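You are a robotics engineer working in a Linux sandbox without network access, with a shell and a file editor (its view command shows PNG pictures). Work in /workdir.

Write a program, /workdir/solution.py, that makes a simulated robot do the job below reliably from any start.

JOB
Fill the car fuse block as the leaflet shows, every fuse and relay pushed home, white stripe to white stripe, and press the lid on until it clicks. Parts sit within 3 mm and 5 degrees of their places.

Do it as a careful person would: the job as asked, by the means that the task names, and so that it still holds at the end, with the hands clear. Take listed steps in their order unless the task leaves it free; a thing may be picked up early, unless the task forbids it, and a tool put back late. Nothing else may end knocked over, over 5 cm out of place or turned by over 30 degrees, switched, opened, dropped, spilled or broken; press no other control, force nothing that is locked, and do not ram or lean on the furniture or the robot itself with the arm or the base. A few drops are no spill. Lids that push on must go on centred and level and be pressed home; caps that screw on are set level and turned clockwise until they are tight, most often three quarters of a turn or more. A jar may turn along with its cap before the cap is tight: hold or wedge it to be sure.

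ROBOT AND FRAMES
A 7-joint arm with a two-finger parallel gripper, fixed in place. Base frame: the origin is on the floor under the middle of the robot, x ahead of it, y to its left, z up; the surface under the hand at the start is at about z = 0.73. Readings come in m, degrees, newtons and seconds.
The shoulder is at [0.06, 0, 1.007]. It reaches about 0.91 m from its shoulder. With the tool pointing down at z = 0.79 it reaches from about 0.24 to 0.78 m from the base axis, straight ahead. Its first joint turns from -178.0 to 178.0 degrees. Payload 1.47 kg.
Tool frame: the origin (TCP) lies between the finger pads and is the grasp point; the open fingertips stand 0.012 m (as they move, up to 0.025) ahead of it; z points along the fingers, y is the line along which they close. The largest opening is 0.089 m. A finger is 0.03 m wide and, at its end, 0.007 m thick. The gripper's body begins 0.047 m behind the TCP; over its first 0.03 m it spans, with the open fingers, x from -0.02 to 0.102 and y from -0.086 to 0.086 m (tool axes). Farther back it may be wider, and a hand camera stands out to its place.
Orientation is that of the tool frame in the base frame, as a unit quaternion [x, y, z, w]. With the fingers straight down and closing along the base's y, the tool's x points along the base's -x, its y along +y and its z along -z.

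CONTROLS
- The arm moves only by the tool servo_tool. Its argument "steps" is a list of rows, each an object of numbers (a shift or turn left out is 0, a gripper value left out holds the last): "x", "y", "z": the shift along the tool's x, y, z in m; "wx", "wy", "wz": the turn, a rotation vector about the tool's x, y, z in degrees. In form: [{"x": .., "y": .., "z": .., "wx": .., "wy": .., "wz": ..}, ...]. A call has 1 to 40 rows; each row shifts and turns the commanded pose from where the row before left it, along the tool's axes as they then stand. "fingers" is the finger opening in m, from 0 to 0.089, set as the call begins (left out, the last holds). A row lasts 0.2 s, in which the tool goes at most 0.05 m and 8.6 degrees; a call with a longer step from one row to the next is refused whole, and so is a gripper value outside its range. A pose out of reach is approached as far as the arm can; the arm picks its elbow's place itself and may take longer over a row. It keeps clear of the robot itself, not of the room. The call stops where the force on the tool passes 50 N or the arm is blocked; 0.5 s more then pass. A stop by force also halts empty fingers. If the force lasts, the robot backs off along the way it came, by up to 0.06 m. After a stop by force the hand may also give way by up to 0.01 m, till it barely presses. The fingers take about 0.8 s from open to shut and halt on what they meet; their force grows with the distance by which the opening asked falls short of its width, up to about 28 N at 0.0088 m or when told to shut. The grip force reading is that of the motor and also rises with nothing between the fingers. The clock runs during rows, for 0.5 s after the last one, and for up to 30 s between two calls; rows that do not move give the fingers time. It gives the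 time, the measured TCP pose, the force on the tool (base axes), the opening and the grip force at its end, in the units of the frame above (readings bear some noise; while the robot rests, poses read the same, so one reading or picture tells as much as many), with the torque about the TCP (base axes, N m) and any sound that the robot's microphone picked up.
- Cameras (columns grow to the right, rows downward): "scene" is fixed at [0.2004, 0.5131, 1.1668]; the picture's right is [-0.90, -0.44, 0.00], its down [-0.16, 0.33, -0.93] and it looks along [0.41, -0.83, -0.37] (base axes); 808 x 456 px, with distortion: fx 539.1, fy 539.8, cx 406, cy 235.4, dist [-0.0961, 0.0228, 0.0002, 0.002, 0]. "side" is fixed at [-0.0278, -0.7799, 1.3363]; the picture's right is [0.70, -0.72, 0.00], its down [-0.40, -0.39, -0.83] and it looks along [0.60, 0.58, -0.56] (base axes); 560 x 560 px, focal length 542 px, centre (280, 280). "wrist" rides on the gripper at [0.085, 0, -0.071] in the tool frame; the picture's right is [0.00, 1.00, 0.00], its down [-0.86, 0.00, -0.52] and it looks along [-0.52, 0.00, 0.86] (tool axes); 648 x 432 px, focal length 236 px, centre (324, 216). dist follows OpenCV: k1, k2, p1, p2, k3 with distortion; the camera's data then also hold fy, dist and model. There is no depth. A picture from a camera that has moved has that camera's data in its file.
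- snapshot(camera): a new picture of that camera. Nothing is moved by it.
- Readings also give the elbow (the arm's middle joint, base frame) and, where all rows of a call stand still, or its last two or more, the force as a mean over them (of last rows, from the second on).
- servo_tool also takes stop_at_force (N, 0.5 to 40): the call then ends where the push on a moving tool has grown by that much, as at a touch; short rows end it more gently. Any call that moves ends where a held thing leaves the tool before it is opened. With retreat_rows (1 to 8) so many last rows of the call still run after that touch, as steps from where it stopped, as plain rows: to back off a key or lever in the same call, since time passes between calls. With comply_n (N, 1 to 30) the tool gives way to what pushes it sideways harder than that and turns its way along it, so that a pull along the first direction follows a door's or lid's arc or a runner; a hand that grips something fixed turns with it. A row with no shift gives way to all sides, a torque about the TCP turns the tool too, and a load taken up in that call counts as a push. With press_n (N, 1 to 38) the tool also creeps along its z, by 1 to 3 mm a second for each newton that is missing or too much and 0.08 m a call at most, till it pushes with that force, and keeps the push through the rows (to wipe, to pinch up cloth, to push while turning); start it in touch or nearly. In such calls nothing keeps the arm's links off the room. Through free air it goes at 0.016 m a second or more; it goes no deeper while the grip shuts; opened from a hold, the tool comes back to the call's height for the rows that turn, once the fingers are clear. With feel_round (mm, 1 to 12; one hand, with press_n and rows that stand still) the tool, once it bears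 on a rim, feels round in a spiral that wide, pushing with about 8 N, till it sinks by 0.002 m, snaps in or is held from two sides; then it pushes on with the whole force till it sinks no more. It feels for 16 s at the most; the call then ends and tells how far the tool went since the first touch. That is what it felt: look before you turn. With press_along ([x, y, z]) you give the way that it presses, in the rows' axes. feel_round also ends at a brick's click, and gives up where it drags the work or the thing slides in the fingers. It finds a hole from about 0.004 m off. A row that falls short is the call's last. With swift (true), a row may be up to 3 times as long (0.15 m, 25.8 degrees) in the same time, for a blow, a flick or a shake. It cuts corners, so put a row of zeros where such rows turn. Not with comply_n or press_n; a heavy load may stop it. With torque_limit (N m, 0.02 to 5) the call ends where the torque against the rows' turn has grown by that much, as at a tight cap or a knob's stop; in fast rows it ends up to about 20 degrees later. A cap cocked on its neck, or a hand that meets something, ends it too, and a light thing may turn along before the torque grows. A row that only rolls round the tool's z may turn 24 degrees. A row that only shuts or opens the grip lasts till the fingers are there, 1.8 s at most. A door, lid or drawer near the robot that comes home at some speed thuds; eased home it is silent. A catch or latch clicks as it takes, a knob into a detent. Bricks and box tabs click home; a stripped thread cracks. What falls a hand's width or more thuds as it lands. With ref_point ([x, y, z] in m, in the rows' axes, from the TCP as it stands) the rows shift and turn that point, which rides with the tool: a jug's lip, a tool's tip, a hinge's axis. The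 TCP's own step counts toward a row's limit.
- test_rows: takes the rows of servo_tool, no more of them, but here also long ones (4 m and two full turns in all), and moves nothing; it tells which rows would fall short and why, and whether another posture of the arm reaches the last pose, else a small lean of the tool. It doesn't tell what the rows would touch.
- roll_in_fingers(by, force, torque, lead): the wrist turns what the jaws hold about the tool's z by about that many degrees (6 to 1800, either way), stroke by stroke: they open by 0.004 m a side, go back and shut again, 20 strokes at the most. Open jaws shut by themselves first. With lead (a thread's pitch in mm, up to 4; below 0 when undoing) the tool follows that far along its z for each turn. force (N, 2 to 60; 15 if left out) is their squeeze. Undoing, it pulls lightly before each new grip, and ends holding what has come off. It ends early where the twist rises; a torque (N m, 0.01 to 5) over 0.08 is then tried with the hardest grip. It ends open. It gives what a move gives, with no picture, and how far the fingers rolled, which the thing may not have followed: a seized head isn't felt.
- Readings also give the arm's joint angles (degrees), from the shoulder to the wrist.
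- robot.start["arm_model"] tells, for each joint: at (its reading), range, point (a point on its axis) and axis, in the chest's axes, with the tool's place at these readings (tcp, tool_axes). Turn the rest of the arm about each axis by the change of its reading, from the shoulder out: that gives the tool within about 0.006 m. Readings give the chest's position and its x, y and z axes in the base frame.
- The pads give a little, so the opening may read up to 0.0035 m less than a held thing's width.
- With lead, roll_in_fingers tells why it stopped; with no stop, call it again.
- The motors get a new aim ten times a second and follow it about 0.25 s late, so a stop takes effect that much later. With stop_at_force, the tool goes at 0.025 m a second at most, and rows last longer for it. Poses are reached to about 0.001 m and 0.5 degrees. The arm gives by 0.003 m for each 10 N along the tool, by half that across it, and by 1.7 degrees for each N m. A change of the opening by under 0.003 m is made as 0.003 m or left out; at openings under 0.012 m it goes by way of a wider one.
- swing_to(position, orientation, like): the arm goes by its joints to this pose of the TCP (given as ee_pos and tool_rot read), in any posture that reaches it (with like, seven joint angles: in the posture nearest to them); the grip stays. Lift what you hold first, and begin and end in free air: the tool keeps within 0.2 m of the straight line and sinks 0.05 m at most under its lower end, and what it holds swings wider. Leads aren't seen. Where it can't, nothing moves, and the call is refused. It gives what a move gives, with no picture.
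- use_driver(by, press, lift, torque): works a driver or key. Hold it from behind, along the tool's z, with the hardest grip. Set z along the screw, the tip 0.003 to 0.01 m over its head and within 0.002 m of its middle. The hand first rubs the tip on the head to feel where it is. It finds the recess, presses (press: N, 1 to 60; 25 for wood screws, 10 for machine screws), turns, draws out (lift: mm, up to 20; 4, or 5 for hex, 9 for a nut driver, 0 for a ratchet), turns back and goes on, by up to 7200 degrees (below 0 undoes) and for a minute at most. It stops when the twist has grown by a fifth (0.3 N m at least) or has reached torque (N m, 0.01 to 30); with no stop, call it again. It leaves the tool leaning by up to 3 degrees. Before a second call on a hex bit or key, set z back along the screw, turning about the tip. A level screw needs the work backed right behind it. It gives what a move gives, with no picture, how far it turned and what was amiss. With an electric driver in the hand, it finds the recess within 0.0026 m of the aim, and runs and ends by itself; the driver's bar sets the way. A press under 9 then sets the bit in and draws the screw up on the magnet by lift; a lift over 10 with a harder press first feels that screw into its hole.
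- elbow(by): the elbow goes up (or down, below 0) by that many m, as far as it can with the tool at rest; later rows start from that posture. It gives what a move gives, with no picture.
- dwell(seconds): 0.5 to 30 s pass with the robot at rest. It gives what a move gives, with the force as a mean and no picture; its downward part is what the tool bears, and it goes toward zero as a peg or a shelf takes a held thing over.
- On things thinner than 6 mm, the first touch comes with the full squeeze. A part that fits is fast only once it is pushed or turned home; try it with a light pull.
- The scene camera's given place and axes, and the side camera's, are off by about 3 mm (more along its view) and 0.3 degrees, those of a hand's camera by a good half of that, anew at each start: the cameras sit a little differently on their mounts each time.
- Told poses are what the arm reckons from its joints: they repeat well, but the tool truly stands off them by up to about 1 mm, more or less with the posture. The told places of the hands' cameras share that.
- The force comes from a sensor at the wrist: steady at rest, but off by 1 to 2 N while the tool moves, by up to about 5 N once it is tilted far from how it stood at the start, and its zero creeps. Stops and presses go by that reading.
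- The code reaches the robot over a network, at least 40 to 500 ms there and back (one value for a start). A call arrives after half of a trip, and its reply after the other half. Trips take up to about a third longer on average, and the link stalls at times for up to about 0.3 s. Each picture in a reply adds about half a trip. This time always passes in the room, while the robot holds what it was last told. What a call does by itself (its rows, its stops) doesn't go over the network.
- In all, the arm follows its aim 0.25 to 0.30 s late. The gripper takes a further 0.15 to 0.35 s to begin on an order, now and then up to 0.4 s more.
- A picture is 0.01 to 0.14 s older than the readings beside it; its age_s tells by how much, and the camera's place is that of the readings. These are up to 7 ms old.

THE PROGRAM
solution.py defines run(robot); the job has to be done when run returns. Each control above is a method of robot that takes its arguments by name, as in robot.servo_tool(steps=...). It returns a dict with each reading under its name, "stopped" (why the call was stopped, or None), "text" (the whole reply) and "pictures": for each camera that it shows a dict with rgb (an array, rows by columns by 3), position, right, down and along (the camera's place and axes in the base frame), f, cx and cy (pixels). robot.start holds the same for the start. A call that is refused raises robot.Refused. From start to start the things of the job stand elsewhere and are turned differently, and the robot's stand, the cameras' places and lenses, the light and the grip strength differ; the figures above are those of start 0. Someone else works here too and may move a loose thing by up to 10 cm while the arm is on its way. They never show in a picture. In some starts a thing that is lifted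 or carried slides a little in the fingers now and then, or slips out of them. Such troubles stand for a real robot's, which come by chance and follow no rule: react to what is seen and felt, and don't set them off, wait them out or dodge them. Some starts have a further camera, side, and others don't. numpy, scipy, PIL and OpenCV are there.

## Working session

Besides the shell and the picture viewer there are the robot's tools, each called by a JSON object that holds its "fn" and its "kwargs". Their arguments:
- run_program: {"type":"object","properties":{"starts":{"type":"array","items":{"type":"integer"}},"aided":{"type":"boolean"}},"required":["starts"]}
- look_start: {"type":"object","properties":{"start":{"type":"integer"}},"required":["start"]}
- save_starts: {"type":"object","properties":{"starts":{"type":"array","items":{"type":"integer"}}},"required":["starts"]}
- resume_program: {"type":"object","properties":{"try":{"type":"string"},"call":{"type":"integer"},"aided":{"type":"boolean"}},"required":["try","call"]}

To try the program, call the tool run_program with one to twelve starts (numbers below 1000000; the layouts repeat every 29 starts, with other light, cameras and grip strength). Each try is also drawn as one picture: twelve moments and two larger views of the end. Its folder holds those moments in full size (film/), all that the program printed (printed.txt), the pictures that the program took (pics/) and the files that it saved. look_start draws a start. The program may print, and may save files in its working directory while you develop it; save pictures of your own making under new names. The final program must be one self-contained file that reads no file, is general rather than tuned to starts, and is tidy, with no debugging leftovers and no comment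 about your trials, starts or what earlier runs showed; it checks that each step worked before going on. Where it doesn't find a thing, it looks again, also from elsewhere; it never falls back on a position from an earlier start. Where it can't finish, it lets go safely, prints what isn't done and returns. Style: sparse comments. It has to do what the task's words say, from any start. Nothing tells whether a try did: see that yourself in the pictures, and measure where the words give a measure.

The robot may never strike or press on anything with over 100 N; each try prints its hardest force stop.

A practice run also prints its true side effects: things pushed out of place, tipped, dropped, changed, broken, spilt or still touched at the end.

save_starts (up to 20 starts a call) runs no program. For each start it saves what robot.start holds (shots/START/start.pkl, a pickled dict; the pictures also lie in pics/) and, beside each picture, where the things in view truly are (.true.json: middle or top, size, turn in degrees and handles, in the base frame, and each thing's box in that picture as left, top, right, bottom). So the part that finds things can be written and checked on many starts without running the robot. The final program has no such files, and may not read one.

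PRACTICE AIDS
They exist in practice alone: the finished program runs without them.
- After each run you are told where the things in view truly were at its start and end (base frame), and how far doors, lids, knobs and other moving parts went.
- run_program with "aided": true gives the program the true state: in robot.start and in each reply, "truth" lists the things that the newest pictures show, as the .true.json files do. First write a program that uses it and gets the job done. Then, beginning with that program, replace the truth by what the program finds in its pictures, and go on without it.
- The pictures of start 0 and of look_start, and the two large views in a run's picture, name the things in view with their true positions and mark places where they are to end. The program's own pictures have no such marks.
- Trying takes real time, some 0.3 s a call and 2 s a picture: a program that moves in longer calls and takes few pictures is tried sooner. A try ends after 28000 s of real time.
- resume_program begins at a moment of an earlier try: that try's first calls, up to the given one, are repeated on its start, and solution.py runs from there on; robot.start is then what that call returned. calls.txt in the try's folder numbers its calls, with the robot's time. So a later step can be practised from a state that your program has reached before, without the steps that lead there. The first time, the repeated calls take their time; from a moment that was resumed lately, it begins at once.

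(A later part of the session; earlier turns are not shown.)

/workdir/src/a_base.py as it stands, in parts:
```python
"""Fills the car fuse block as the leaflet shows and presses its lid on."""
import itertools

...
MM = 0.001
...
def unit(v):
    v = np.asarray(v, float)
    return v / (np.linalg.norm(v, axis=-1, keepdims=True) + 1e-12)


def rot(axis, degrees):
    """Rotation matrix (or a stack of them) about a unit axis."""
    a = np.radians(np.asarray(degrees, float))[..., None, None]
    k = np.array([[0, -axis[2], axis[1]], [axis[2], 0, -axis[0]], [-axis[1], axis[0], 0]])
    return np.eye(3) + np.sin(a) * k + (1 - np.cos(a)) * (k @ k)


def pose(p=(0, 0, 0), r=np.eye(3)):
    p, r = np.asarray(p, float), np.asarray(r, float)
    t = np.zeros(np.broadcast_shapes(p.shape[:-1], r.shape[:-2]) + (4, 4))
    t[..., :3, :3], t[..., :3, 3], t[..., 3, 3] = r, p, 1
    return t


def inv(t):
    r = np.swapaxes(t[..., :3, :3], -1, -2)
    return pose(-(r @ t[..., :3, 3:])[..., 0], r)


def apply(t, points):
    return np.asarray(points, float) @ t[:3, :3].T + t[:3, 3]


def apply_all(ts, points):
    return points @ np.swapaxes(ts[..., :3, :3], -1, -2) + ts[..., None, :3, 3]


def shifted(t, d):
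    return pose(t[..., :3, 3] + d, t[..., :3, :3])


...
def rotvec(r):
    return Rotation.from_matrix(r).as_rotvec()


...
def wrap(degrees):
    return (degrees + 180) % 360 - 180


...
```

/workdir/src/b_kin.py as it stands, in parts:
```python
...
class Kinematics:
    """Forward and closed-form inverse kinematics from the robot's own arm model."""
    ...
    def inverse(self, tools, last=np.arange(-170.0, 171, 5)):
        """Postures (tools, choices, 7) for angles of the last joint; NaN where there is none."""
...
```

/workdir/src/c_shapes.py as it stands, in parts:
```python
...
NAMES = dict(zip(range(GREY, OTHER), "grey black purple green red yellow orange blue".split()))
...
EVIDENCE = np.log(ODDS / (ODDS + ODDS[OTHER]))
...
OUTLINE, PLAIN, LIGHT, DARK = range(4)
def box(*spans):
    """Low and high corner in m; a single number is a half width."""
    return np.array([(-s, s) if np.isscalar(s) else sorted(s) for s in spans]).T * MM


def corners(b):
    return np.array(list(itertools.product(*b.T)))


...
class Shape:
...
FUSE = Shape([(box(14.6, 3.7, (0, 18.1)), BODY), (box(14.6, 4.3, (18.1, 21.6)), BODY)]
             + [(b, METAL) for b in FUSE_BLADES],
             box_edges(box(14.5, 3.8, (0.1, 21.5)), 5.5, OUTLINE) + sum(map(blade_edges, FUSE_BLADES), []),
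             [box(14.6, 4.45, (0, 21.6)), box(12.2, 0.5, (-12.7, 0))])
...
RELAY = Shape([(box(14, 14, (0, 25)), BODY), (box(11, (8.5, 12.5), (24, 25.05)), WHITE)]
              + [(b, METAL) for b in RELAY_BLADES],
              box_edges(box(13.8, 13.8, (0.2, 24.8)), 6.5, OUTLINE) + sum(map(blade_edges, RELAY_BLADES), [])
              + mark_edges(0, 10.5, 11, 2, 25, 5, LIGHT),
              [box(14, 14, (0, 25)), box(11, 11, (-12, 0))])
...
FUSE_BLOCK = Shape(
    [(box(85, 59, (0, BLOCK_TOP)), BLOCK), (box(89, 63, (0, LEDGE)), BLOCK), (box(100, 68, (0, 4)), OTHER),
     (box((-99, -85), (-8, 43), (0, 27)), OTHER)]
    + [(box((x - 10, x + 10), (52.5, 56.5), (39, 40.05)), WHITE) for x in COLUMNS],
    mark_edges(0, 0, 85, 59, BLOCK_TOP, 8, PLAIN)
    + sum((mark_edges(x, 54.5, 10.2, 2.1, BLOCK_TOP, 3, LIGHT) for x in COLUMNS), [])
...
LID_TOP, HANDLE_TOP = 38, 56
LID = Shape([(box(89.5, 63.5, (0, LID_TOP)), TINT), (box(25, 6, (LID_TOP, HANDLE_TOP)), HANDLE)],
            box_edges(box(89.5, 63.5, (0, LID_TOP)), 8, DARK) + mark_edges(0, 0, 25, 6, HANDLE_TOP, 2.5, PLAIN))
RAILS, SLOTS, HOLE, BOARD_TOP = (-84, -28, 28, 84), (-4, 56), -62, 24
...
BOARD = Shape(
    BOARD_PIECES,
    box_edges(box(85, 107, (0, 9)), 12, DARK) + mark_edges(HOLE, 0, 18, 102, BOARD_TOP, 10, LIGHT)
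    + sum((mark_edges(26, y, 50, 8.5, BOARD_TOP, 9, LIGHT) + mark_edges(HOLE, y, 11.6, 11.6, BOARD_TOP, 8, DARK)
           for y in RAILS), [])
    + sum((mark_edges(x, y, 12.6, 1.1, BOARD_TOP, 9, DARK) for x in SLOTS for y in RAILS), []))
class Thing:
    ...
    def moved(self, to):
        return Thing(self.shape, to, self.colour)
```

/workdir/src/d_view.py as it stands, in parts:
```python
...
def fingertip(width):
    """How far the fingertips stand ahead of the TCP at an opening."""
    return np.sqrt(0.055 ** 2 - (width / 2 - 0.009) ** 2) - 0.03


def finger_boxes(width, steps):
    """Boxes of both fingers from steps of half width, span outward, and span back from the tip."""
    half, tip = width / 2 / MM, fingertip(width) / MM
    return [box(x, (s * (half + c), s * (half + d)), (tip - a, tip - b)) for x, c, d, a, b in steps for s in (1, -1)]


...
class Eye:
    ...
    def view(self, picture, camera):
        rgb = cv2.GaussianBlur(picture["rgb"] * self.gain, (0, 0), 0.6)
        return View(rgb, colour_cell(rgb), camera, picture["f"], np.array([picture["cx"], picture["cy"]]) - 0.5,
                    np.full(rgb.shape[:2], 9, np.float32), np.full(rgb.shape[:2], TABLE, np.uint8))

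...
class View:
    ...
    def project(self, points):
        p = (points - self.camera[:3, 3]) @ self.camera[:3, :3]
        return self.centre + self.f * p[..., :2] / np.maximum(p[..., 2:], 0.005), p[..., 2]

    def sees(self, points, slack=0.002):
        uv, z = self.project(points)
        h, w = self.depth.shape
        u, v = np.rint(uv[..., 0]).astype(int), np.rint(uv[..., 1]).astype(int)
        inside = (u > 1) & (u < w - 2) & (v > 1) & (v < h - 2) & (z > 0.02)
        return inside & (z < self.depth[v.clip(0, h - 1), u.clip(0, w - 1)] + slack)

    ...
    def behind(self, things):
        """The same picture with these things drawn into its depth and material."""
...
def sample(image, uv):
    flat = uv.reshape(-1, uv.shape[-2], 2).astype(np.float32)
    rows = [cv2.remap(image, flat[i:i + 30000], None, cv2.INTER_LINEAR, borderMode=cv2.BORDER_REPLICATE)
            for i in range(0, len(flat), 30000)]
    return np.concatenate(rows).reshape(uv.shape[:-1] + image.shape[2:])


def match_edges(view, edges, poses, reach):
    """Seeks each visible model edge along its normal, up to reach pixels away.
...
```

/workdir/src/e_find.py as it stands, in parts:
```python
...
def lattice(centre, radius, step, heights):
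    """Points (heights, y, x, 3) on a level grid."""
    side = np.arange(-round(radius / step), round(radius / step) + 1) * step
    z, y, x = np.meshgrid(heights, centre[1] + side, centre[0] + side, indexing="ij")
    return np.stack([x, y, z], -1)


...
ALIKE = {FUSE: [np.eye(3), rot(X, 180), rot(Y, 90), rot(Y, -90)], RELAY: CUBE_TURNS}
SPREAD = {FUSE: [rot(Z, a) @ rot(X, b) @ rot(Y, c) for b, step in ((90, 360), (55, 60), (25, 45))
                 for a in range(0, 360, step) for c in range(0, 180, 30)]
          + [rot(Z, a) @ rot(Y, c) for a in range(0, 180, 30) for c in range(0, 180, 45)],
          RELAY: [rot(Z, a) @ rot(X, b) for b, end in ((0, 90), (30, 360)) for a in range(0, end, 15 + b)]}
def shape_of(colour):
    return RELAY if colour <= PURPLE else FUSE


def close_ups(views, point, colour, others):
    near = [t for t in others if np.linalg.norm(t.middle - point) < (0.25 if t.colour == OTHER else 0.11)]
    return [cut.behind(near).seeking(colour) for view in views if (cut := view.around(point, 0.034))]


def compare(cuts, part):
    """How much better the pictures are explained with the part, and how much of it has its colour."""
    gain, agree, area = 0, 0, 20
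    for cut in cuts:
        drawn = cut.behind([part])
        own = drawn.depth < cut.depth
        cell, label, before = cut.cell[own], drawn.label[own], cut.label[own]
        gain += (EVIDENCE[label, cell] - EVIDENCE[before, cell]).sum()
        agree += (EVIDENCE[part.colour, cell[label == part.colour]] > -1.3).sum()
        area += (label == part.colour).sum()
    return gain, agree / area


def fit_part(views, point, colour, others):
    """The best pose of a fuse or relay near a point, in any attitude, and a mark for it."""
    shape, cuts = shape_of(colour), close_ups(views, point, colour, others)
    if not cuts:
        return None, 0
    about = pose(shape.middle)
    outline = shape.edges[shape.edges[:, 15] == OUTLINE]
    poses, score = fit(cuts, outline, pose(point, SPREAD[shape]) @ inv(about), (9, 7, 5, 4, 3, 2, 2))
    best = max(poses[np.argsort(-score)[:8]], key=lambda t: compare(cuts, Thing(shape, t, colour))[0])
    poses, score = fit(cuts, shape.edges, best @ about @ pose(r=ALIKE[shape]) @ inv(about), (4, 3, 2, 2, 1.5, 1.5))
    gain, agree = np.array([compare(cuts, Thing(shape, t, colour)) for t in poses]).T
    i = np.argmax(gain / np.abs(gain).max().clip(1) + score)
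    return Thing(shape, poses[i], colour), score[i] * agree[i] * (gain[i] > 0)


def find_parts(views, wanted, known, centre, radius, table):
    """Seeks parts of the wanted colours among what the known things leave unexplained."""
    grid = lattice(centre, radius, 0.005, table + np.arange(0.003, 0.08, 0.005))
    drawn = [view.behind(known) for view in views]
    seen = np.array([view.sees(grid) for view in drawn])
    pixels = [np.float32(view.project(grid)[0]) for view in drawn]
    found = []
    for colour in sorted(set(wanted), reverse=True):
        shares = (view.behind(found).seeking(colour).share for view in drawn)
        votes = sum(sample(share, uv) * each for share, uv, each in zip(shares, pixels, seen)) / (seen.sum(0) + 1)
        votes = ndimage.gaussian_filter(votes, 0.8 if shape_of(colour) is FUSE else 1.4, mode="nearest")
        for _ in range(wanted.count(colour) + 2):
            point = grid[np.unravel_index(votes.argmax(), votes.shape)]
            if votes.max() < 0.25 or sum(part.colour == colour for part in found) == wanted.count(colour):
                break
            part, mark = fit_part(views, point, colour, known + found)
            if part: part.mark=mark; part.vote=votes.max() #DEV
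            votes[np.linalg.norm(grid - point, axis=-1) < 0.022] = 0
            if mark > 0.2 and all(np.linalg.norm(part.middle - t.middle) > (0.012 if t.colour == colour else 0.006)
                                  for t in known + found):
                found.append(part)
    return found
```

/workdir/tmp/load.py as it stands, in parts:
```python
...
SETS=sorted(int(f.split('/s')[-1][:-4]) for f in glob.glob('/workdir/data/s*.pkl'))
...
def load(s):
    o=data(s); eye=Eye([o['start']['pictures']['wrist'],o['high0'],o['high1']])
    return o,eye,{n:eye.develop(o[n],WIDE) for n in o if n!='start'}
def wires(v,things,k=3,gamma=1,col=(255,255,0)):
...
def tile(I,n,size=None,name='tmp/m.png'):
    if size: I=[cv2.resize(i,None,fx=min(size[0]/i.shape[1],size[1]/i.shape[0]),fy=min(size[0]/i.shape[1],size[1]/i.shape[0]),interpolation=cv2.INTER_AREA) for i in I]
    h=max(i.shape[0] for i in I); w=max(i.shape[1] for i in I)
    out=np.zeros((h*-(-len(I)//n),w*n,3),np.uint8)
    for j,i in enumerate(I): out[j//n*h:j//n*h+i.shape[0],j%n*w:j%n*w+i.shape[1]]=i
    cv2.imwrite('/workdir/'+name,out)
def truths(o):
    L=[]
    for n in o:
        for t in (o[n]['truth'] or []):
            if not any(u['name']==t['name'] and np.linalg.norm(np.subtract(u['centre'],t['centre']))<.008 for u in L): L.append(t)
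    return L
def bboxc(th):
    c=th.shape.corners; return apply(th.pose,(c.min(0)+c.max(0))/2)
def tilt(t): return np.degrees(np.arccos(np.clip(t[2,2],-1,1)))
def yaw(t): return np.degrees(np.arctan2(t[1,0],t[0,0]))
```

```bash
cd /workdir
cat > tmp/t12.py <<'E'
exec(open('/workdir/tmp/load.py').read())
sc=pickle.load(open('tmp/scenes.pkl','rb')); I=[]
for s in (0,2,4,5,9,16,18,21):
    o,eye,V=load(s); c=sc[s][0][0][:3,3]
    g=lattice(c,.65,.003,[.73])[0]; A=np.zeros(g.shape,np.float32)
    for k in ('lid0','lid1','ring2','ring3','high0','high1'):
        v=V[k]; m=v.sees(g); A[m]=sample(v.rgb,v.project(g)[0])[m]
    r=np.linalg.norm(g[...,:2]-[.06,0],axis=-1); A[(abs(r-.8)<.002)|(abs(r-.4)<.002)]=(255,0,0)
    I.append(np.clip(A[::-1,:,::-1],0,255).astype(np.uint8))
tile(I,4)
E
python3 tmp/t12.py
```

```text
(no output)
```

View /workdir/tmp/m.png

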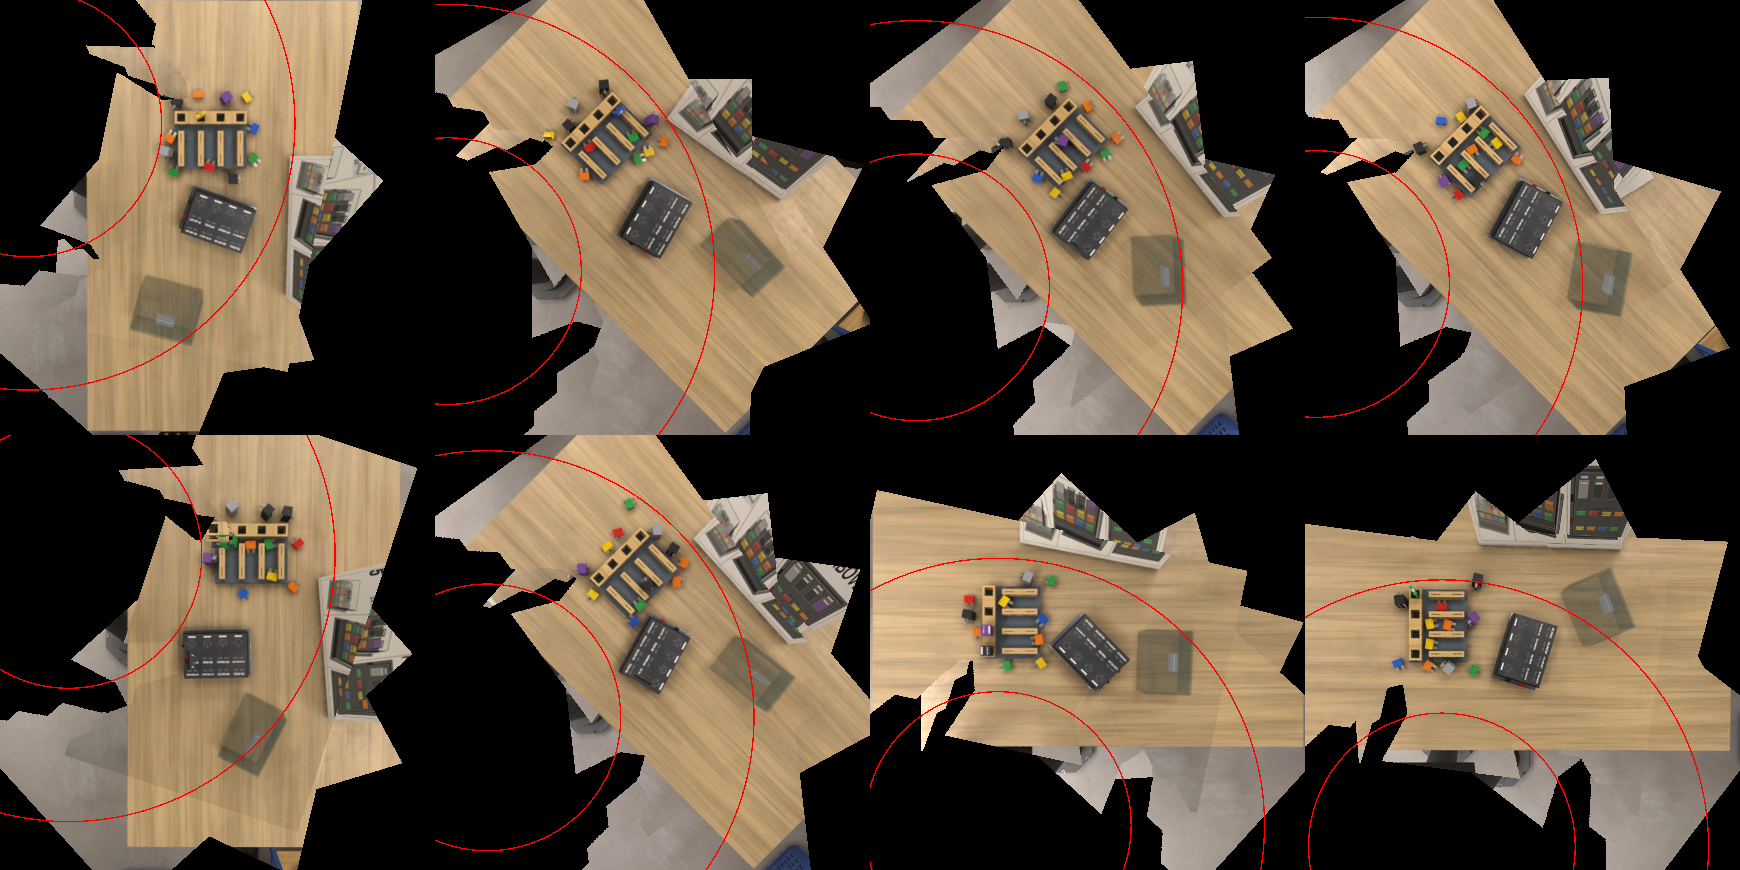

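```bash
cd /workdir && python3 - <<'E'
c=open('src/c_shapes.py').read()
c=c.replace('''LID = Shape([(box(89.5, 63.5, (0, LID_TOP)), TINT), (box(25, 6, (LID_TOP, HANDLE_TOP)), HANDLE)],''','''LID = Shape([(box(25, 6, (LID_TOP, HANDLE_TOP)), HANDLE), (box(89.5, 63.5, (0, LID_TOP)), TINT)],''')
open('src/c_shapes.py','w').write(c)
c=open('src/b_kin.py').read()
c+='''
    def postures(self, tools, near=None):
        """The most comfortable posture for each pose and its cost, which is infinite out of reach."""
        choices = self.inverse(tools)
        room = np.minimum(choices - self.low, self.high - choices).min(-1)
        valid = (room > 3) & (choices[..., 3] > 30)
        q = choices[valid]
        elbow = (rot(self.axes[1], q[:, 1]) @ rot(self.axes[2], q[:, 2]) @ (self.points[3] - self.shoulder))[:, 2]
        cost = np.full(valid.shape, np.inf)
        cost[valid] = (np.exp(-room[valid] / 4) + 0.6 * np.exp((30 - q[:, 3]) / 6) + 0.1 * np.exp(-(q[:, 5] / 12) ** 2)
                       + (q[:, 2] / 200) ** 2 + (q[:, 4] / 250) ** 4 + 0.3 * np.exp(-(elbow + 0.03) / 0.03))
        if near is not None:
            cost[valid] += np.abs(q - near).sum(-1) / 5000
        best = np.arange(len(tools)), cost.argmin(1)
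        return choices[best], cost[best]

    def polar(self, points):
        d = points - self.shoulder
        return np.degrees(np.arctan2(d[..., 1], d[..., 0])), np.hypot(d[..., 0], d[..., 1])

    def place(self, bearing, radius, z):
        a = np.radians(bearing)
        x, y = self.shoulder[0] + radius * np.cos(a), self.shoulder[1] + radius * np.sin(a)
        return np.stack(np.broadcast_arrays(x, y, z), -1)
'''
open('src/b_kin.py','w').write(c)
c=open('src/e_find.py').read()
a=c.index("def compare(");b=c.index("def find_parts(")
c=c[:a]+'''def compare(cuts, part):
    """How much better the pictures are explained with the part, how much of it has its colour, and its pixels."""
    gain, agree, area = 0, 0, 1
    for cut in cuts:
        drawn = cut.behind([part])
        own = drawn.depth < cut.depth
        cell, label, before = cut.cell[own], drawn.label[own], cut.label[own]
        gain += (EVIDENCE[label, cell] - EVIDENCE[before, cell]).sum()
        agree += (EVIDENCE[part.colour, cell[label == part.colour]] > -1.3).sum()
        area += (label == part.colour).sum()
    return gain, agree / area, area


def edge_score(views, thing):
    """The share of a thing's visible edges that the pictures show where they should be."""
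    found = [match_edges(view.behind([]), thing.shape.edges, thing.pose[None], 1.5)[3:] for view in views]
    offset, strength = map(np.concatenate, zip(*found))
    return strength @ np.exp(-offset ** 2 / 2) / (len(offset) + 5)


def credit(cuts, part):
    gain, agree, area = compare(cuts, part)
    return edge_score(cuts, part) * min(1, agree / 0.7) * np.clip(gain / area / 0.7, 0, 1) * min(1, area / 300)


def fit_part(cuts, point, colour):
    """The best pose of a fuse or relay near a point, in any attitude."""
    shape = shape_of(colour)
    about = pose(shape.middle)
    outline = shape.edges[shape.edges[:, 15] == OUTLINE]
    poses, score = fit(cuts, outline, pose(point, SPREAD[shape]) @ inv(about), (9, 7, 5, 4, 3, 2, 2))
    best = max(poses[np.argsort(-score)[:8]], key=lambda t: compare(cuts, Thing(shape, t, colour))[0])
    poses, score = fit(cuts, shape.edges, best @ about @ pose(r=ALIKE[shape]) @ inv(about), (4, 3, 2, 2, 1.5, 1.5))
    gain = np.array([compare(cuts, Thing(shape, t, colour))[0] for t in poses])
    return Thing(shape, poses[np.argmax(gain / np.abs(gain).max().clip(1) + score)], colour)


'''+c[b:]
c=c.replace("def find_parts(views, wanted, known, centre, radius, table):","def find_parts(views, wanted, known, centre, radius, ground):").replace("0.005, table + np.arange(0.003, 0.08","0.005, ground.z + np.arange(0.003, 0.08")
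c=c.replace('''else 1.4, mode="nearest")
''','''else 1.4, mode="nearest") * open_air
''').replace("    found = []\n    for colour in sorted","    found, open_air = [], ground.room(grid) > 0\n    for colour in sorted")
a=c.index("            part, mark = fit_part")
c=c[:a]+'''            votes[np.linalg.norm(grid - point, axis=-1) < 0.02] = 0
            if cuts := close_ups(views, point, colour, known + found):
                part = fit_part(cuts, point, colour)
                if credit(cuts, part) > 0.4 and abs(min(apart(part, known + found), ground.over(part))) < 0.005:
                    found.append(part)
    return found


class Ground:
    """Where the table is bare, and how far out it stays clear of tall things such as the leaflet."""

    def __init__(self, kin, views, known, z):
        self.kin, self.z = kin, z
        radii = np.arange(0.25, 1.15, 0.01)
        grid = kin.place(np.arange(-180, 181)[:, None], radii, z)
        views = [view.behind(known) for view in views]
        seen = np.any([view.sees(grid) for view in views], 0)
        wood = ndimage.binary_opening(sum(view.sees(grid) * sample(
            np.float32(EVIDENCE[TABLE][view.cell] > -1) - 0.4, view.project(grid)[0]) for view in views) > 0)
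        foreign = ndimage.binary_opening(~wood, np.ones((7, 9))) & seen & (np.cumsum(wood, 1) > 12)
        foreign = ndimage.binary_opening(foreign, np.ones((4, 3)))
        self.horizon = ndimage.minimum_filter1d(np.where(foreign, radii, 9).min(1), 3)
        self.bare = grid[ndimage.binary_erosion(ndimage.binary_closing(wood, iterations=3), iterations=6)]

    def room(self, points):
        bearing, radius = self.kin.polar(points)
        return np.maximum(self.horizon[np.rint(bearing + 180).astype(int)] - radius, points[..., 2] - self.z - 0.29)

    def over(self, thing):
        return apply(thing.pose, thing.shape.corners)[:, 2].min() - self.z
'''
open('src/e_find.py','w').write(c)
E
cat > src/c_solids.py <<'E'


def solids(things):
    """Frames and half sizes of the boxes that these things are made of."""
    frames = [t.pose @ pose(t.shape.solids.mean(1)) for t in things] + [np.zeros((0, 4, 4))]
    halves = [np.diff(t.shape.solids, axis=1)[:, 0] / 2 for t in things] + [np.zeros((0, 3))]
    return np.concatenate(frames), np.concatenate(halves)


def clearance(frames, halves, things, far=0.012):
    """The gap, up to far and below zero in overlap, from each box to the things; by separating axes."""
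    others, other_halves = solids(things)
    spans = [(np.abs(f[:, :3, :3]) @ h[..., None])[..., 0] for f, h in ((frames, halves), (others, other_halves))]
    close = True
    for k in range(3):
        close = close & (np.abs(frames[:, None, k, 3] - others[:, k, 3]) < spans[0][:, None, k] + spans[1][:, k] + far)
    i, j = np.nonzero(close)
    between = inv(frames[i]) @ others[j]
    r, t, a, b = between[:, :3, :3], between[:, :3, 3], halves[i], other_halves[j]
    size, p, q = np.abs(r), [1, 2, 0], [2, 0, 1]
    crossed = (np.abs(t[:, q, None] * r[:, p] - t[:, p, None] * r[:, q]) - a[:, p, None] * size[:, q]
               - a[:, q, None] * size[:, p] - b[:, None, p] * size[..., q] - b[:, None, q] * size[..., p] - 1e-6)
    gaps = np.c_[np.abs(t) - a - (size * b[:, None]).sum(2),
                 np.abs((r * t[..., None]).sum(1)) - b - (size * a[..., None]).sum(1),
                 (crossed / np.sqrt((1 - r ** 2).clip(1e-9))).reshape(-1, 9)]
    least = np.full(len(frames), far)
    np.minimum.at(least, i, gaps.max(1))
    return least


def apart(thing, others, far=0.012):
    return clearance(*solids([thing]), others, far).min()
E
cat > src/f_plan.py <<'E'


# ---------------------------------------------------------------- planning

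FINGER = [(15, 0, 7.5, 0, 42), (9, 0, 14, 8, 42), (13, 3, 24, 38, 62)]
HAND = np.array([box((-22, 33), 55, (-47, -110)), box(13, 86, (-40, -100)), box((-57, 0), 35, (-85, -123)),
                 box((30, 103), 24, (-66, -80)), box((30, 115), 24, (-80, -104)), box(42, 55, (-110, -165)),
                 box(48, 48, (-165, -330))])
GRIP = np.dtype([("hold", float, (4, 4)), ("width", float), ("opening", float), ("cost", float), ("turn", int)])
SKEWS = [rot(axis, a) for axis in (X, Z, unit(X + Z), unit(X - Z)) for a in (-24, -12, 12, 24)]


def make_grips(body, axis, turns, step):
    """Grips across one axis of a box, for these attitudes of the tool in the box's frame."""
    ticks = [[body[:, k].mean()] if k == axis else np.arange(body[0, k] + MM / 2, body[1, k], MM) for k in range(3)]
    plane = np.array(list(itertools.product(*ticks)))
    grips = [np.zeros(0, GRIP)]
    for turn in turns:
        p, side = plane @ turn, np.abs(turn[axis]) * (body[1, axis] - body[0, axis]) / 2
        x, z = (a.reshape(-1, 1) for a in np.meshgrid(p[:, 0].mean() + np.arange(-20, 21, 4) * MM,
                                                      np.arange(p[:, 2].max(), p[:, 2].min(), -step * MM)))
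        held = (np.abs(p[:, 0] - x) + side[0] < 0.014) & (p[:, 2] + side[2] < z - MM)
        enough = held.sum(1) >= 12
        x, z, held = x[enough, 0], z[enough, 0], held[enough]
        area = held.sum(1)
        centre = held @ p / area[:, None]
        each = np.zeros(len(area), GRIP)
        each["width"] = 2 * side[1]
        each["opening"] = 2 * (side[1] + np.abs(held * (p[:, 1] - centre[:, 1:2])).max(1)) + 0.006
        each["hold"] = pose(np.c_[x, centre[:, 1], z - fingertip(2 * side[1])] @ turn.T, turn)
        each["cost"] = 12 / area + 8 * np.linalg.norm(centre - p.mean(0), axis=1) + 5 * np.abs(x - centre[:, 0])
        each["turn"] = hash(turn.round(3).tobytes())
        grips.append(each)
    return np.concatenate(grips)


def attitudes(axis, step):
    """The tool's turns round a closing line along this axis."""
    y, z = np.eye(3)[axis], Y if axis == 2 else -Z
    first = np.c_[np.cross(y, z), y, z]
    return np.array([first @ rot(Z, flip) @ rot(Y, a) for flip in (0, 180) for a in range(0, 360, step)])


GRIPS = {shape: np.concatenate([make_grips(shape.body, axis, attitudes(axis, 10), step) for axis, step in enumerate(steps)])
         for shape, steps in ((FUSE, (1.2, 3)), (RELAY, (3, 3)), (LID, (3, 3)))}


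def rough_grips(part):
    """Grips that sit askew or end to end: good enough to lay a part elsewhere."""
    body, blades = part.shape.solids
    whole = np.array([blades[0], np.r_[blades[1, :2], body[1, 2]]])
    grips = []
    for axis, skew in itertools.product(range(3), [np.eye(3)] + SKEWS):
        turns = attitudes(axis, 15) @ skew
        tools = part.pose[:3, :3] @ turns
        turns = turns[(tools[:, 2, 2] < -0.72) & (np.abs(tools[:, 2, 1]) < abs(part.pose[2, axis]) + 0.15)]
        grips.append(make_grips(whole if axis == 2 else body, axis, turns, 1.5 if part.shape is FUSE else 3))
        grips[-1]["cost"] += 0.2 + 2 * np.linalg.norm(rotvec(skew))
    return np.concatenate(grips)


def way_out(tools):
    """The steepest way up that keeps the pads in their planes."""
    return unit(Z - tools[..., 2:3, 1] * tools[..., :3, 1])


Move = namedtuple("Move", "cost part grip target kind")
NO_MOVE = Move(np.inf, None, None, None, None)


def cheapest(moves):
    return min(moves, key=lambda move: move.cost, default=NO_MOVE)


class Planner:
    """Chooses how to take a part and where to put it, by the risk of each way."""

    def __init__(self, kin, ground):
        self.kin, self.ground, self.reach = kin, ground, {}

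    def reach_cost(self, at, middle, grips):
        turns, first, which = np.unique(grips["turn"], return_index=True, return_inverse=True)
        tools = pose(apply(at, middle), at[:3, :3] @ grips["hold"][first, :3, :3]) @ pose([0, 0, -0.02])
        keys = [np.rint(t[:3] * [30, 30, 30, 300]).astype(int).tobytes() for t in tools]
        if new := [i for i, key in enumerate(keys) if key not in self.reach]:
            low, high = (self.kin.postures(shifted(tools[new], lift * Z))[1] for lift in (0, 0.09))
            self.reach.update(zip((keys[i] for i in new), np.maximum(low, high)))
        return np.array([self.reach[key] for key in keys])[which]

    def risk(self, part, grips, others, straddle=False):
        """The cost of having the hand at each grip of a part, among these other things."""
        cost = np.full(len(grips), np.inf)
        tools = part.pose @ grips["hold"]
        fingers = np.array(finger_boxes(0, FINGER))
        boxes = np.concatenate([fingers, HAND])
        halves, n = np.diff(boxes, axis=1)[:, 0] / 2, len(fingers)
        centres = np.tile(boxes.mean(1), (len(grips), 1, 1))
        centres[:, :n, 1] += np.sign(centres[:, :n, 1]) * grips["opening"][:, None] / 2
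        centres[:, :n, 2] += (fingertip(grips["width"]) - fingertip(0))[:, None]
        up = tools[:, None, 2]
        low = (centres * up[..., :3] - halves * np.abs(up[..., :3])).sum(-1) + up[..., 3] - self.ground.z
        least, scale = np.repeat([[0.4, 1.2], [5, 4]], [n, len(HAND)], 0).T * MM
        keep = np.flatnonzero((low > least + 0.4 * MM).all(1) & (tools[:, 2, 2] < -0.3))
        if len(keep):
            cost[keep] = self.reach_cost(part.pose, part.shape.middle, grips[keep])
            keep = keep[np.isfinite(cost[keep])]
        if not len(keep):
            return cost
        frames = tools[keep, None] @ pose(centres[keep])
        halves = np.tile(halves, (len(keep), 1))
        near = [t for t in others if np.linalg.norm(t.middle - part.middle) < (0.4 if t.colour == OTHER else 0.2)]
        free = low[keep] + MM
        for lift in (0, 0.015):
            lifted = shifted(frames, lift * way_out(frames)).reshape(-1, 4, 4)
            free = np.minimum(free, clearance(lifted, halves, near, 0.02).reshape(free.shape))
            if straddle:
                free = np.minimum(free, clearance(lifted, halves, [part], 0.02).reshape(free.shape) + MM)
        wall = self.ground.room(apply_all(tools[keep], np.vstack([corners(b) for b in boxes]))).min(1)
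        clear = (free > least).all(1) & (wall > 0)
        cost[keep] += np.where(clear, np.exp(((least - free) / scale).max(1).clip(None, 0)), np.inf)
        return cost

    def best(self, part, grips, costs, targets, others, bound=np.inf):
        """The cheapest move to one of the targets, each of them (cost, pose, kind)."""
        best = NO_MOVE._replace(cost=bound)
        for extra, target, kind in sorted(targets, key=lambda t: t[0]):
            lean = np.arccos(-(target[2, :3] @ grips["hold"][:, :3, 2].T).clip(-1, 1))
            total = costs + extra + (np.where(lean < 0.55, 2.5 * lean, np.inf) if kind == "seat" else 0.1 * lean)
            keep = np.flatnonzero(total < best.cost)
            if len(keep):
                total = total[keep] + self.risk(part.moved(target), grips[keep], others)
                best = cheapest([best, Move(total.min(), part, grips[keep[total.argmin()]], target, kind)])
        return best if best.part else NO_MOVE

    def spots(self, part, others, room):
        """A few bare places on the table, well within reach and clear of other things."""
        points = self.ground.bare[::3]
        radius = self.kin.polar(points)[1]
        free = clearance(pose(points), np.tile([0, 0, 0.1], (len(points), 1)), others, room)
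        cost = np.linalg.norm(points - part.middle, axis=1) + 30 * (room - free) + 60 * (radius - 0.56) ** 2
        cost[free < room - 0.04] = np.inf
        for _ in range(2):
            if np.isfinite(cost).any():
                spot = points[cost.argmin()]
                cost[np.linalg.norm(points - spot, axis=1) < 0.12] = np.inf
                yield spot, self.kin.polar(spot)[0]

    def stands(self, part, board, seats, others):
        """Places where a part stands upright, so that it can be taken again from above."""
        if part.shape is RELAY:
            return [(1 + 0.1 * i, pose(spot + 0.012 * Z, rot(Z, bearing + a)), "stand")
                    for i, (spot, bearing) in enumerate(self.spots(part, others, 0.08)) for a in range(0, 360, 30)]
        grips = GRIPS[FUSE][GRIPS[FUSE]["hold"][:, 2, 2] < -0.9]
        grips = grips[grips["cost"] < 0.15]
        onward = (np.min([self.risk(part.moved(seat), grips, others) for _, seat, _ in seats], 0)
                  + 2.5 * np.arccos(-grips["hold"][:, 2, 2].clip(-1, 1)))
        places = ([(SLOT_COST, x, y, 0, "slot") for x in SLOTS for y in RAILS]
                  + [(HOLE_COST, HOLE, y, a, "hole") for y in RAILS for a in (45, -45)])
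        targets = []
        for cost, x, y, a, kind in places:
            there = part.moved(board.pose @ pose(np.array([x, y, BOARD_TOP]) * MM, rot(Z, a)))
            if apart(there, [t for t in others if t is not board]) > 0.004:
                cost += (self.risk(there, grips, others) + onward).min()
                targets += [(cost, there.pose @ pose(r=rot(Z, flip)), kind) for flip in (0, 180)]
        return targets

    def rests(self, part, others):
        """Places on the table where a part lies so that it is easy to take."""
        if part.shape is LID:
            return [(1 + 0.1 * i, pose(spot, rot(Z, bearing + a)), "rest")
                    for i, (spot, bearing) in enumerate(self.spots(part, others, 0.17)) for a in range(0, 360, 45)]
        lying = pose(r=rot(Y, -90)) @ pose(r=rot(Z, (90, -90) if part.shape is FUSE else (0, 90, 180, -90)))
        return [(2.5 + 0.1 * i + abs(a) / 300,
                 pose(spot + part.shape.body[1, 1] * Z, rot(Z, bearing + a)) @ side @ pose(-part.shape.middle), "rest")
                for i, (spot, bearing) in enumerate(self.spots(part, others, 0.09))
                for a in (0, 45, -45, 90, -90, 135, -135, 180) for side in lying]

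    def plan(self, part, seats, board, others, due=True):
        """The next move for a part on its way to one of these seats."""
        turns = (0,) if part.shape is RELAY else (0, 180)
        seats = [(0, seat @ pose(r=rot(Z, a)), "seat") for seat in seats for a in turns]
        grips = GRIPS[part.shape]
        costs = grips["cost"] + self.risk(part, grips, others)
        grips, costs = grips[np.isfinite(costs)], costs[np.isfinite(costs)]
        move = self.best(part, grips, costs, seats if due else [], others)
        if move.cost > 1.2 and len(grips) and part.shape is not LID:
            move = cheapest([move, self.best(part, grips, costs, self.stands(part, board, seats, others), others, move.cost)])
        if move.cost > (1 if part.shape is LID else 2.6):
            rests = self.rests(part, others)
            move = cheapest([move, self.best(part, grips, costs, rests, others, move.cost)])
            if move.cost > 3.2 and part.shape is not LID:
                grips = rough_grips(part)
                costs = grips["cost"] + self.risk(part, grips, others, straddle=True)
                move = cheapest([move, self.best(part, grips, costs, rests, others, move.cost)])
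        loose = [t for t in others if t.colour != OTHER]
        covered = min(apart(part.moved(shifted(part.pose, lift * Z)), loose) for lift in (0.005, 0.012)) < -0.002
        return move._replace(cost=move.cost + 1.5 * covered)


SLOT_COST, HOLE_COST = 1.1, 1.0
E
sed -i 's/^import itertools$/import itertools\nfrom collections import namedtuple/' src/a_base.py
cat > tmp/t10.py <<'E'
exec(open('/workdir/tmp/load.py').read())
big=pickle.load(open('tmp/big.pkl','rb')); out={}
WANT=[GREY,BLACK,BLACK,PURPLE,GREEN,RED,YELLOW,ORANGE,YELLOW,ORANGE,BLUE,GREEN]
for s in map(int,sys.argv[1:] or SETS):
    o,eye,V=load(s); tr=[t for t in truths(o) if 'maxi' in t['name'] or 'cube' in t['name']]
    R=[V[k] for k in V if k[0]=='r']; known=[Thing(sh,t) for sh,t in zip((FUSE_BLOCK,BOARD,LID),big[s])]
    known[1].pose=fit(R,BOARD.edges,known[1].pose[None],(3,2,1.5),FLAT)[0][0]
    kin=Kinematics(o['start']); g=Ground(kin,list(V.values()),known,.73)
    t0=time.time(); F=find_parts(R,WANT,known,known[1].middle,.25,g); t0=time.time()-t0
    out[s]=([k.pose for k in known],[(p.colour,p.pose) for p in F],kin.__dict__,g.horizon,g.bare); E=[]; bad=''
    for t in tr:
        c=[p for p in F if NAMES[p.colour]==t['name'].split()[0]]
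        p=min(c,key=lambda p:np.linalg.norm(bboxc(p)-t['centre']),default=None)
        if p is None: bad+=f"\n   missing {t['name']} {t['centre']} {t['tilt']}"; continue
        e=np.linalg.norm(bboxc(p)-t['centre'])*1000; dt=tilt(p.pose)-t['tilt']; E.append((e,abs(dt)))
        dy=wrap(yaw(p.pose)-t['yaw']) if p.shape is RELAY and abs(p.pose[2,0])<.9 else 0
        if e>2.5 or abs(dt)>5 or abs(dy)>5: bad+=f"\n   {t['name']} {t['centre']} tilt {t['tilt']} err {e:.1f} dtilt {dt:.0f} dyaw {dy:.0f}"
    l=[t for t in truths(o) if 'leaf' in t['name']][0]; b,r=kin.polar(apply(pose([*l['centre'][:2],.73],rot(Z,l['yaw'])),[[x,-.0965,0] for x in(-.2,-.1,0,.1,.2)]))
    print(s,len(F),'%.1fs'%t0,np.median(E,0),'hor',g.horizon[np.rint(b+180).astype(int)]-r,'%.2f'%(g.horizon.min()-r.min()),len(g.bare),bad)
if len(sys.argv)<2: pickle.dump(out,open('tmp/scenes.pkl','wb'))
E
time python3 tmp/t10.py
```

```text
0 12 3.4s [0.83 0.41] hor [ 0.02  0.    0.    0.   -0.  ] -0.20 3042 
   black cube relay [0.677, -0.165, 0.744] tilt 90 err 1.0 dtilt 1 dyaw -180
1 11 3.6s [1.53 0.43] hor [ 0.    0.01  0.   -0.    8.19] -0.12 3203 
   green maxi fuse [0.64, 0.095, 0.758] tilt 0 err 141.5 dtilt 86 dyaw 0
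   black cube relay [0.469, 0.034, 0.748] tilt 180 err 1.2 dtilt -1 dyaw 180
2 12 3.3s [1.08 0.44] hor [ 0.04  0.    0.   -0.01  7.99] -0.16 2876 
   black cube relay [0.432, 0.431, 0.744] tilt 90 err 2.2 dtilt 13 dyaw 0
3 12 3.3s [0.98 0.74] hor [ 0.02  0.   -0.   -0.01  0.  ] -0.16 3432 
   grey cube relay [0.442, 0.527, 0.761] tilt 0 err 0.9 dtilt 1 dyaw -180
   black cube relay [0.482, 0.566, 0.761] tilt 0 err 0.8 dtilt 2 dyaw 180
4 12 3.2s [1.   1.15] hor [ 0.01  0.01 -0.   -0.   -0.01] -0.21 2891 
5 12 2.8s [0.68 0.56] hor [ 0.    0.01  0.01  0.   -0.  ] -0.16 2819 
8 11 3.5s [1.04 0.21] hor [0.01 0.01 0.   0.   8.15] -0.12 3031 
   yellow maxi fuse [0.641, 0.075, 0.758] tilt 0 err 154.2 dtilt 93 dyaw 0
   purple cube relay [0.552, 0.006, 0.753] tilt 90 err 0.6 dtilt 0 dyaw -180
9 12 3.3s [0.65 0.6 ] hor [ 0.02  0.   -0.    0.    8.09] 0.02 3268 
10 11 4.3s [0.8  0.69] hor [ 0.01  0.    0.01 -0.    8.17] -0.15 3070 
   green maxi fuse [0.706, 0.07, 0.758] tilt 0 err 127.8 dtilt 87 dyaw 0
11 12 3.1s [0.82 0.98] hor [0.01 0.01 0.01 0.   0.  ] -0.14 3175 
   black cube relay [0.691, 0.11, 0.761] tilt 0 err 0.8 dtilt 2 dyaw 180
   purple cube relay [0.579, 0.11, 0.761] tilt 0 err 0.7 dtilt 1 dyaw -180
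12 12 3.0s [0.79 1.17] hor [ 0.01  0.01  0.    0.   -0.01] -0.13 2992 
13 11 3.4s [0.81 0.54] hor [0.01 0.01 0.01 0.01 8.14] -0.18 3084 
   black cube relay [0.56, -0.102, 0.748] tilt 82 err 217.7 dtilt 9 dyaw 0
16 12 3.0s [1.48 0.42] hor [0.02 0.01 0.01 0.   8.08] -0.16 2824 
18 12 3.0s [1.15 0.51] hor [0.   0.01 0.01 0.   0.  ] -0.16 2721 
   black cube relay [0.04, 0.523, 0.761] tilt 0 err 1.6 dtilt 1 dyaw -179
   purple cube relay [0.04, 0.579, 0.761] tilt 0 err 1.3 dtilt 1 dyaw -180
20 11 4.5s [0.57 1.01] hor [ 0.01  0.01  0.    0.   -0.  ] -0.16 2997 
   missing red maxi fuse [0.622, -0.011, 0.759] 0
   black cube relay [0.487, 0.011, 0.749] tilt 90 err 0.4 dtilt 1 dyaw -179
   black cube relay [0.691, 0.06, 0.761] tilt 0 err 1.3 dtilt 1 dyaw -180
   purple cube relay [0.564, 0.03, 0.761] tilt 0 err 0.7 dtilt 2 dyaw 180
21 12 3.7s [1.31 0.49] hor [ 0.03  0.01  0.    0.   -0.  ] -0.23 2992 
22 12 3.3s [0.58 0.7 ] hor [ 0.    0.    0.01 -0.    8.17] -0.15 2985 
   black cube relay [0.691, 0.06, 0.761] tilt 0 err 1.4 dtilt 2 dyaw -179
23 12 3.5s [1.1  0.42] hor [ 0.01  0.    0.01 -0.   -0.01] -0.20 2971 
   black cube relay [0.034, 0.455, 0.748] tilt 180 err 1.1 dtilt -0 dyaw 180
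real	1m6.548s
user	1m24.671s
sys	0m0.473s
```

```bash
cd /workdir && cat > tmp/t13.py <<'E'
exec(open('/workdir/tmp/load.py').read())
sc=pickle.load(open('tmp/scenes.pkl','rb')); I=[]
for s,col,c in [(11,PURPLE,[0.579, 0.11, 0.765]),(20,BLACK,[0.487, 0.011, 0.749]),(2,BLACK,[0.432, 0.431, 0.744]),(13,BLACK,[0.56, -0.102, 0.748])]:
    o,eye,V=load(s); R=[V[k] for k in V if k[0]=='r']; c=np.array(c)
    known=[Thing(sh,t) for sh,t in zip((FUSE_BLOCK,BOARD,LID),sc[s][0])]+[t for k,p in sc[s][1] for t in [Thing(shape_of(k),p,k)] if np.linalg.norm(t.middle-c)>.015]
    cuts=close_ups(R,c,col,known); p=fit_part(cuts,c,col); print(credit(cuts,p),compare(cuts,p),apart(p,known),tilt(p.pose),yaw(p.pose))
    I+=[wires(v,[p],260/max(v.depth.shape),.7) for v in cuts]+[np.zeros((9,9,3),np.uint8)]*(6-len(cuts))
tile(I,6)
E
python3 tmp/t13.py
```

```text
0.546180918895085 (np.float32(37830.277), np.float64(0.943324025235288), np.int64(9669)) -0.000484315743282256 1.464271327096878 -179.8014100757947
0.6315764620300633 (np.float32(24890.502), np.float64(0.7999039731124715), np.int64(8331)) 4.819411875944755e-05 90.84073812351937 -18.391218391257016
0.4247877267402111 (np.float32(16460.668), np.float64(0.8105818113349652), np.int64(5311)) -0.00016624501457058633 102.97523471888479 24.882976189045426
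0.5699980452199036 (np.float32(21795.598), np.float64(0.892756878158338), np.int64(7124)) 0.00014621641358624268 82.53156585820618 89.21053716907895
```

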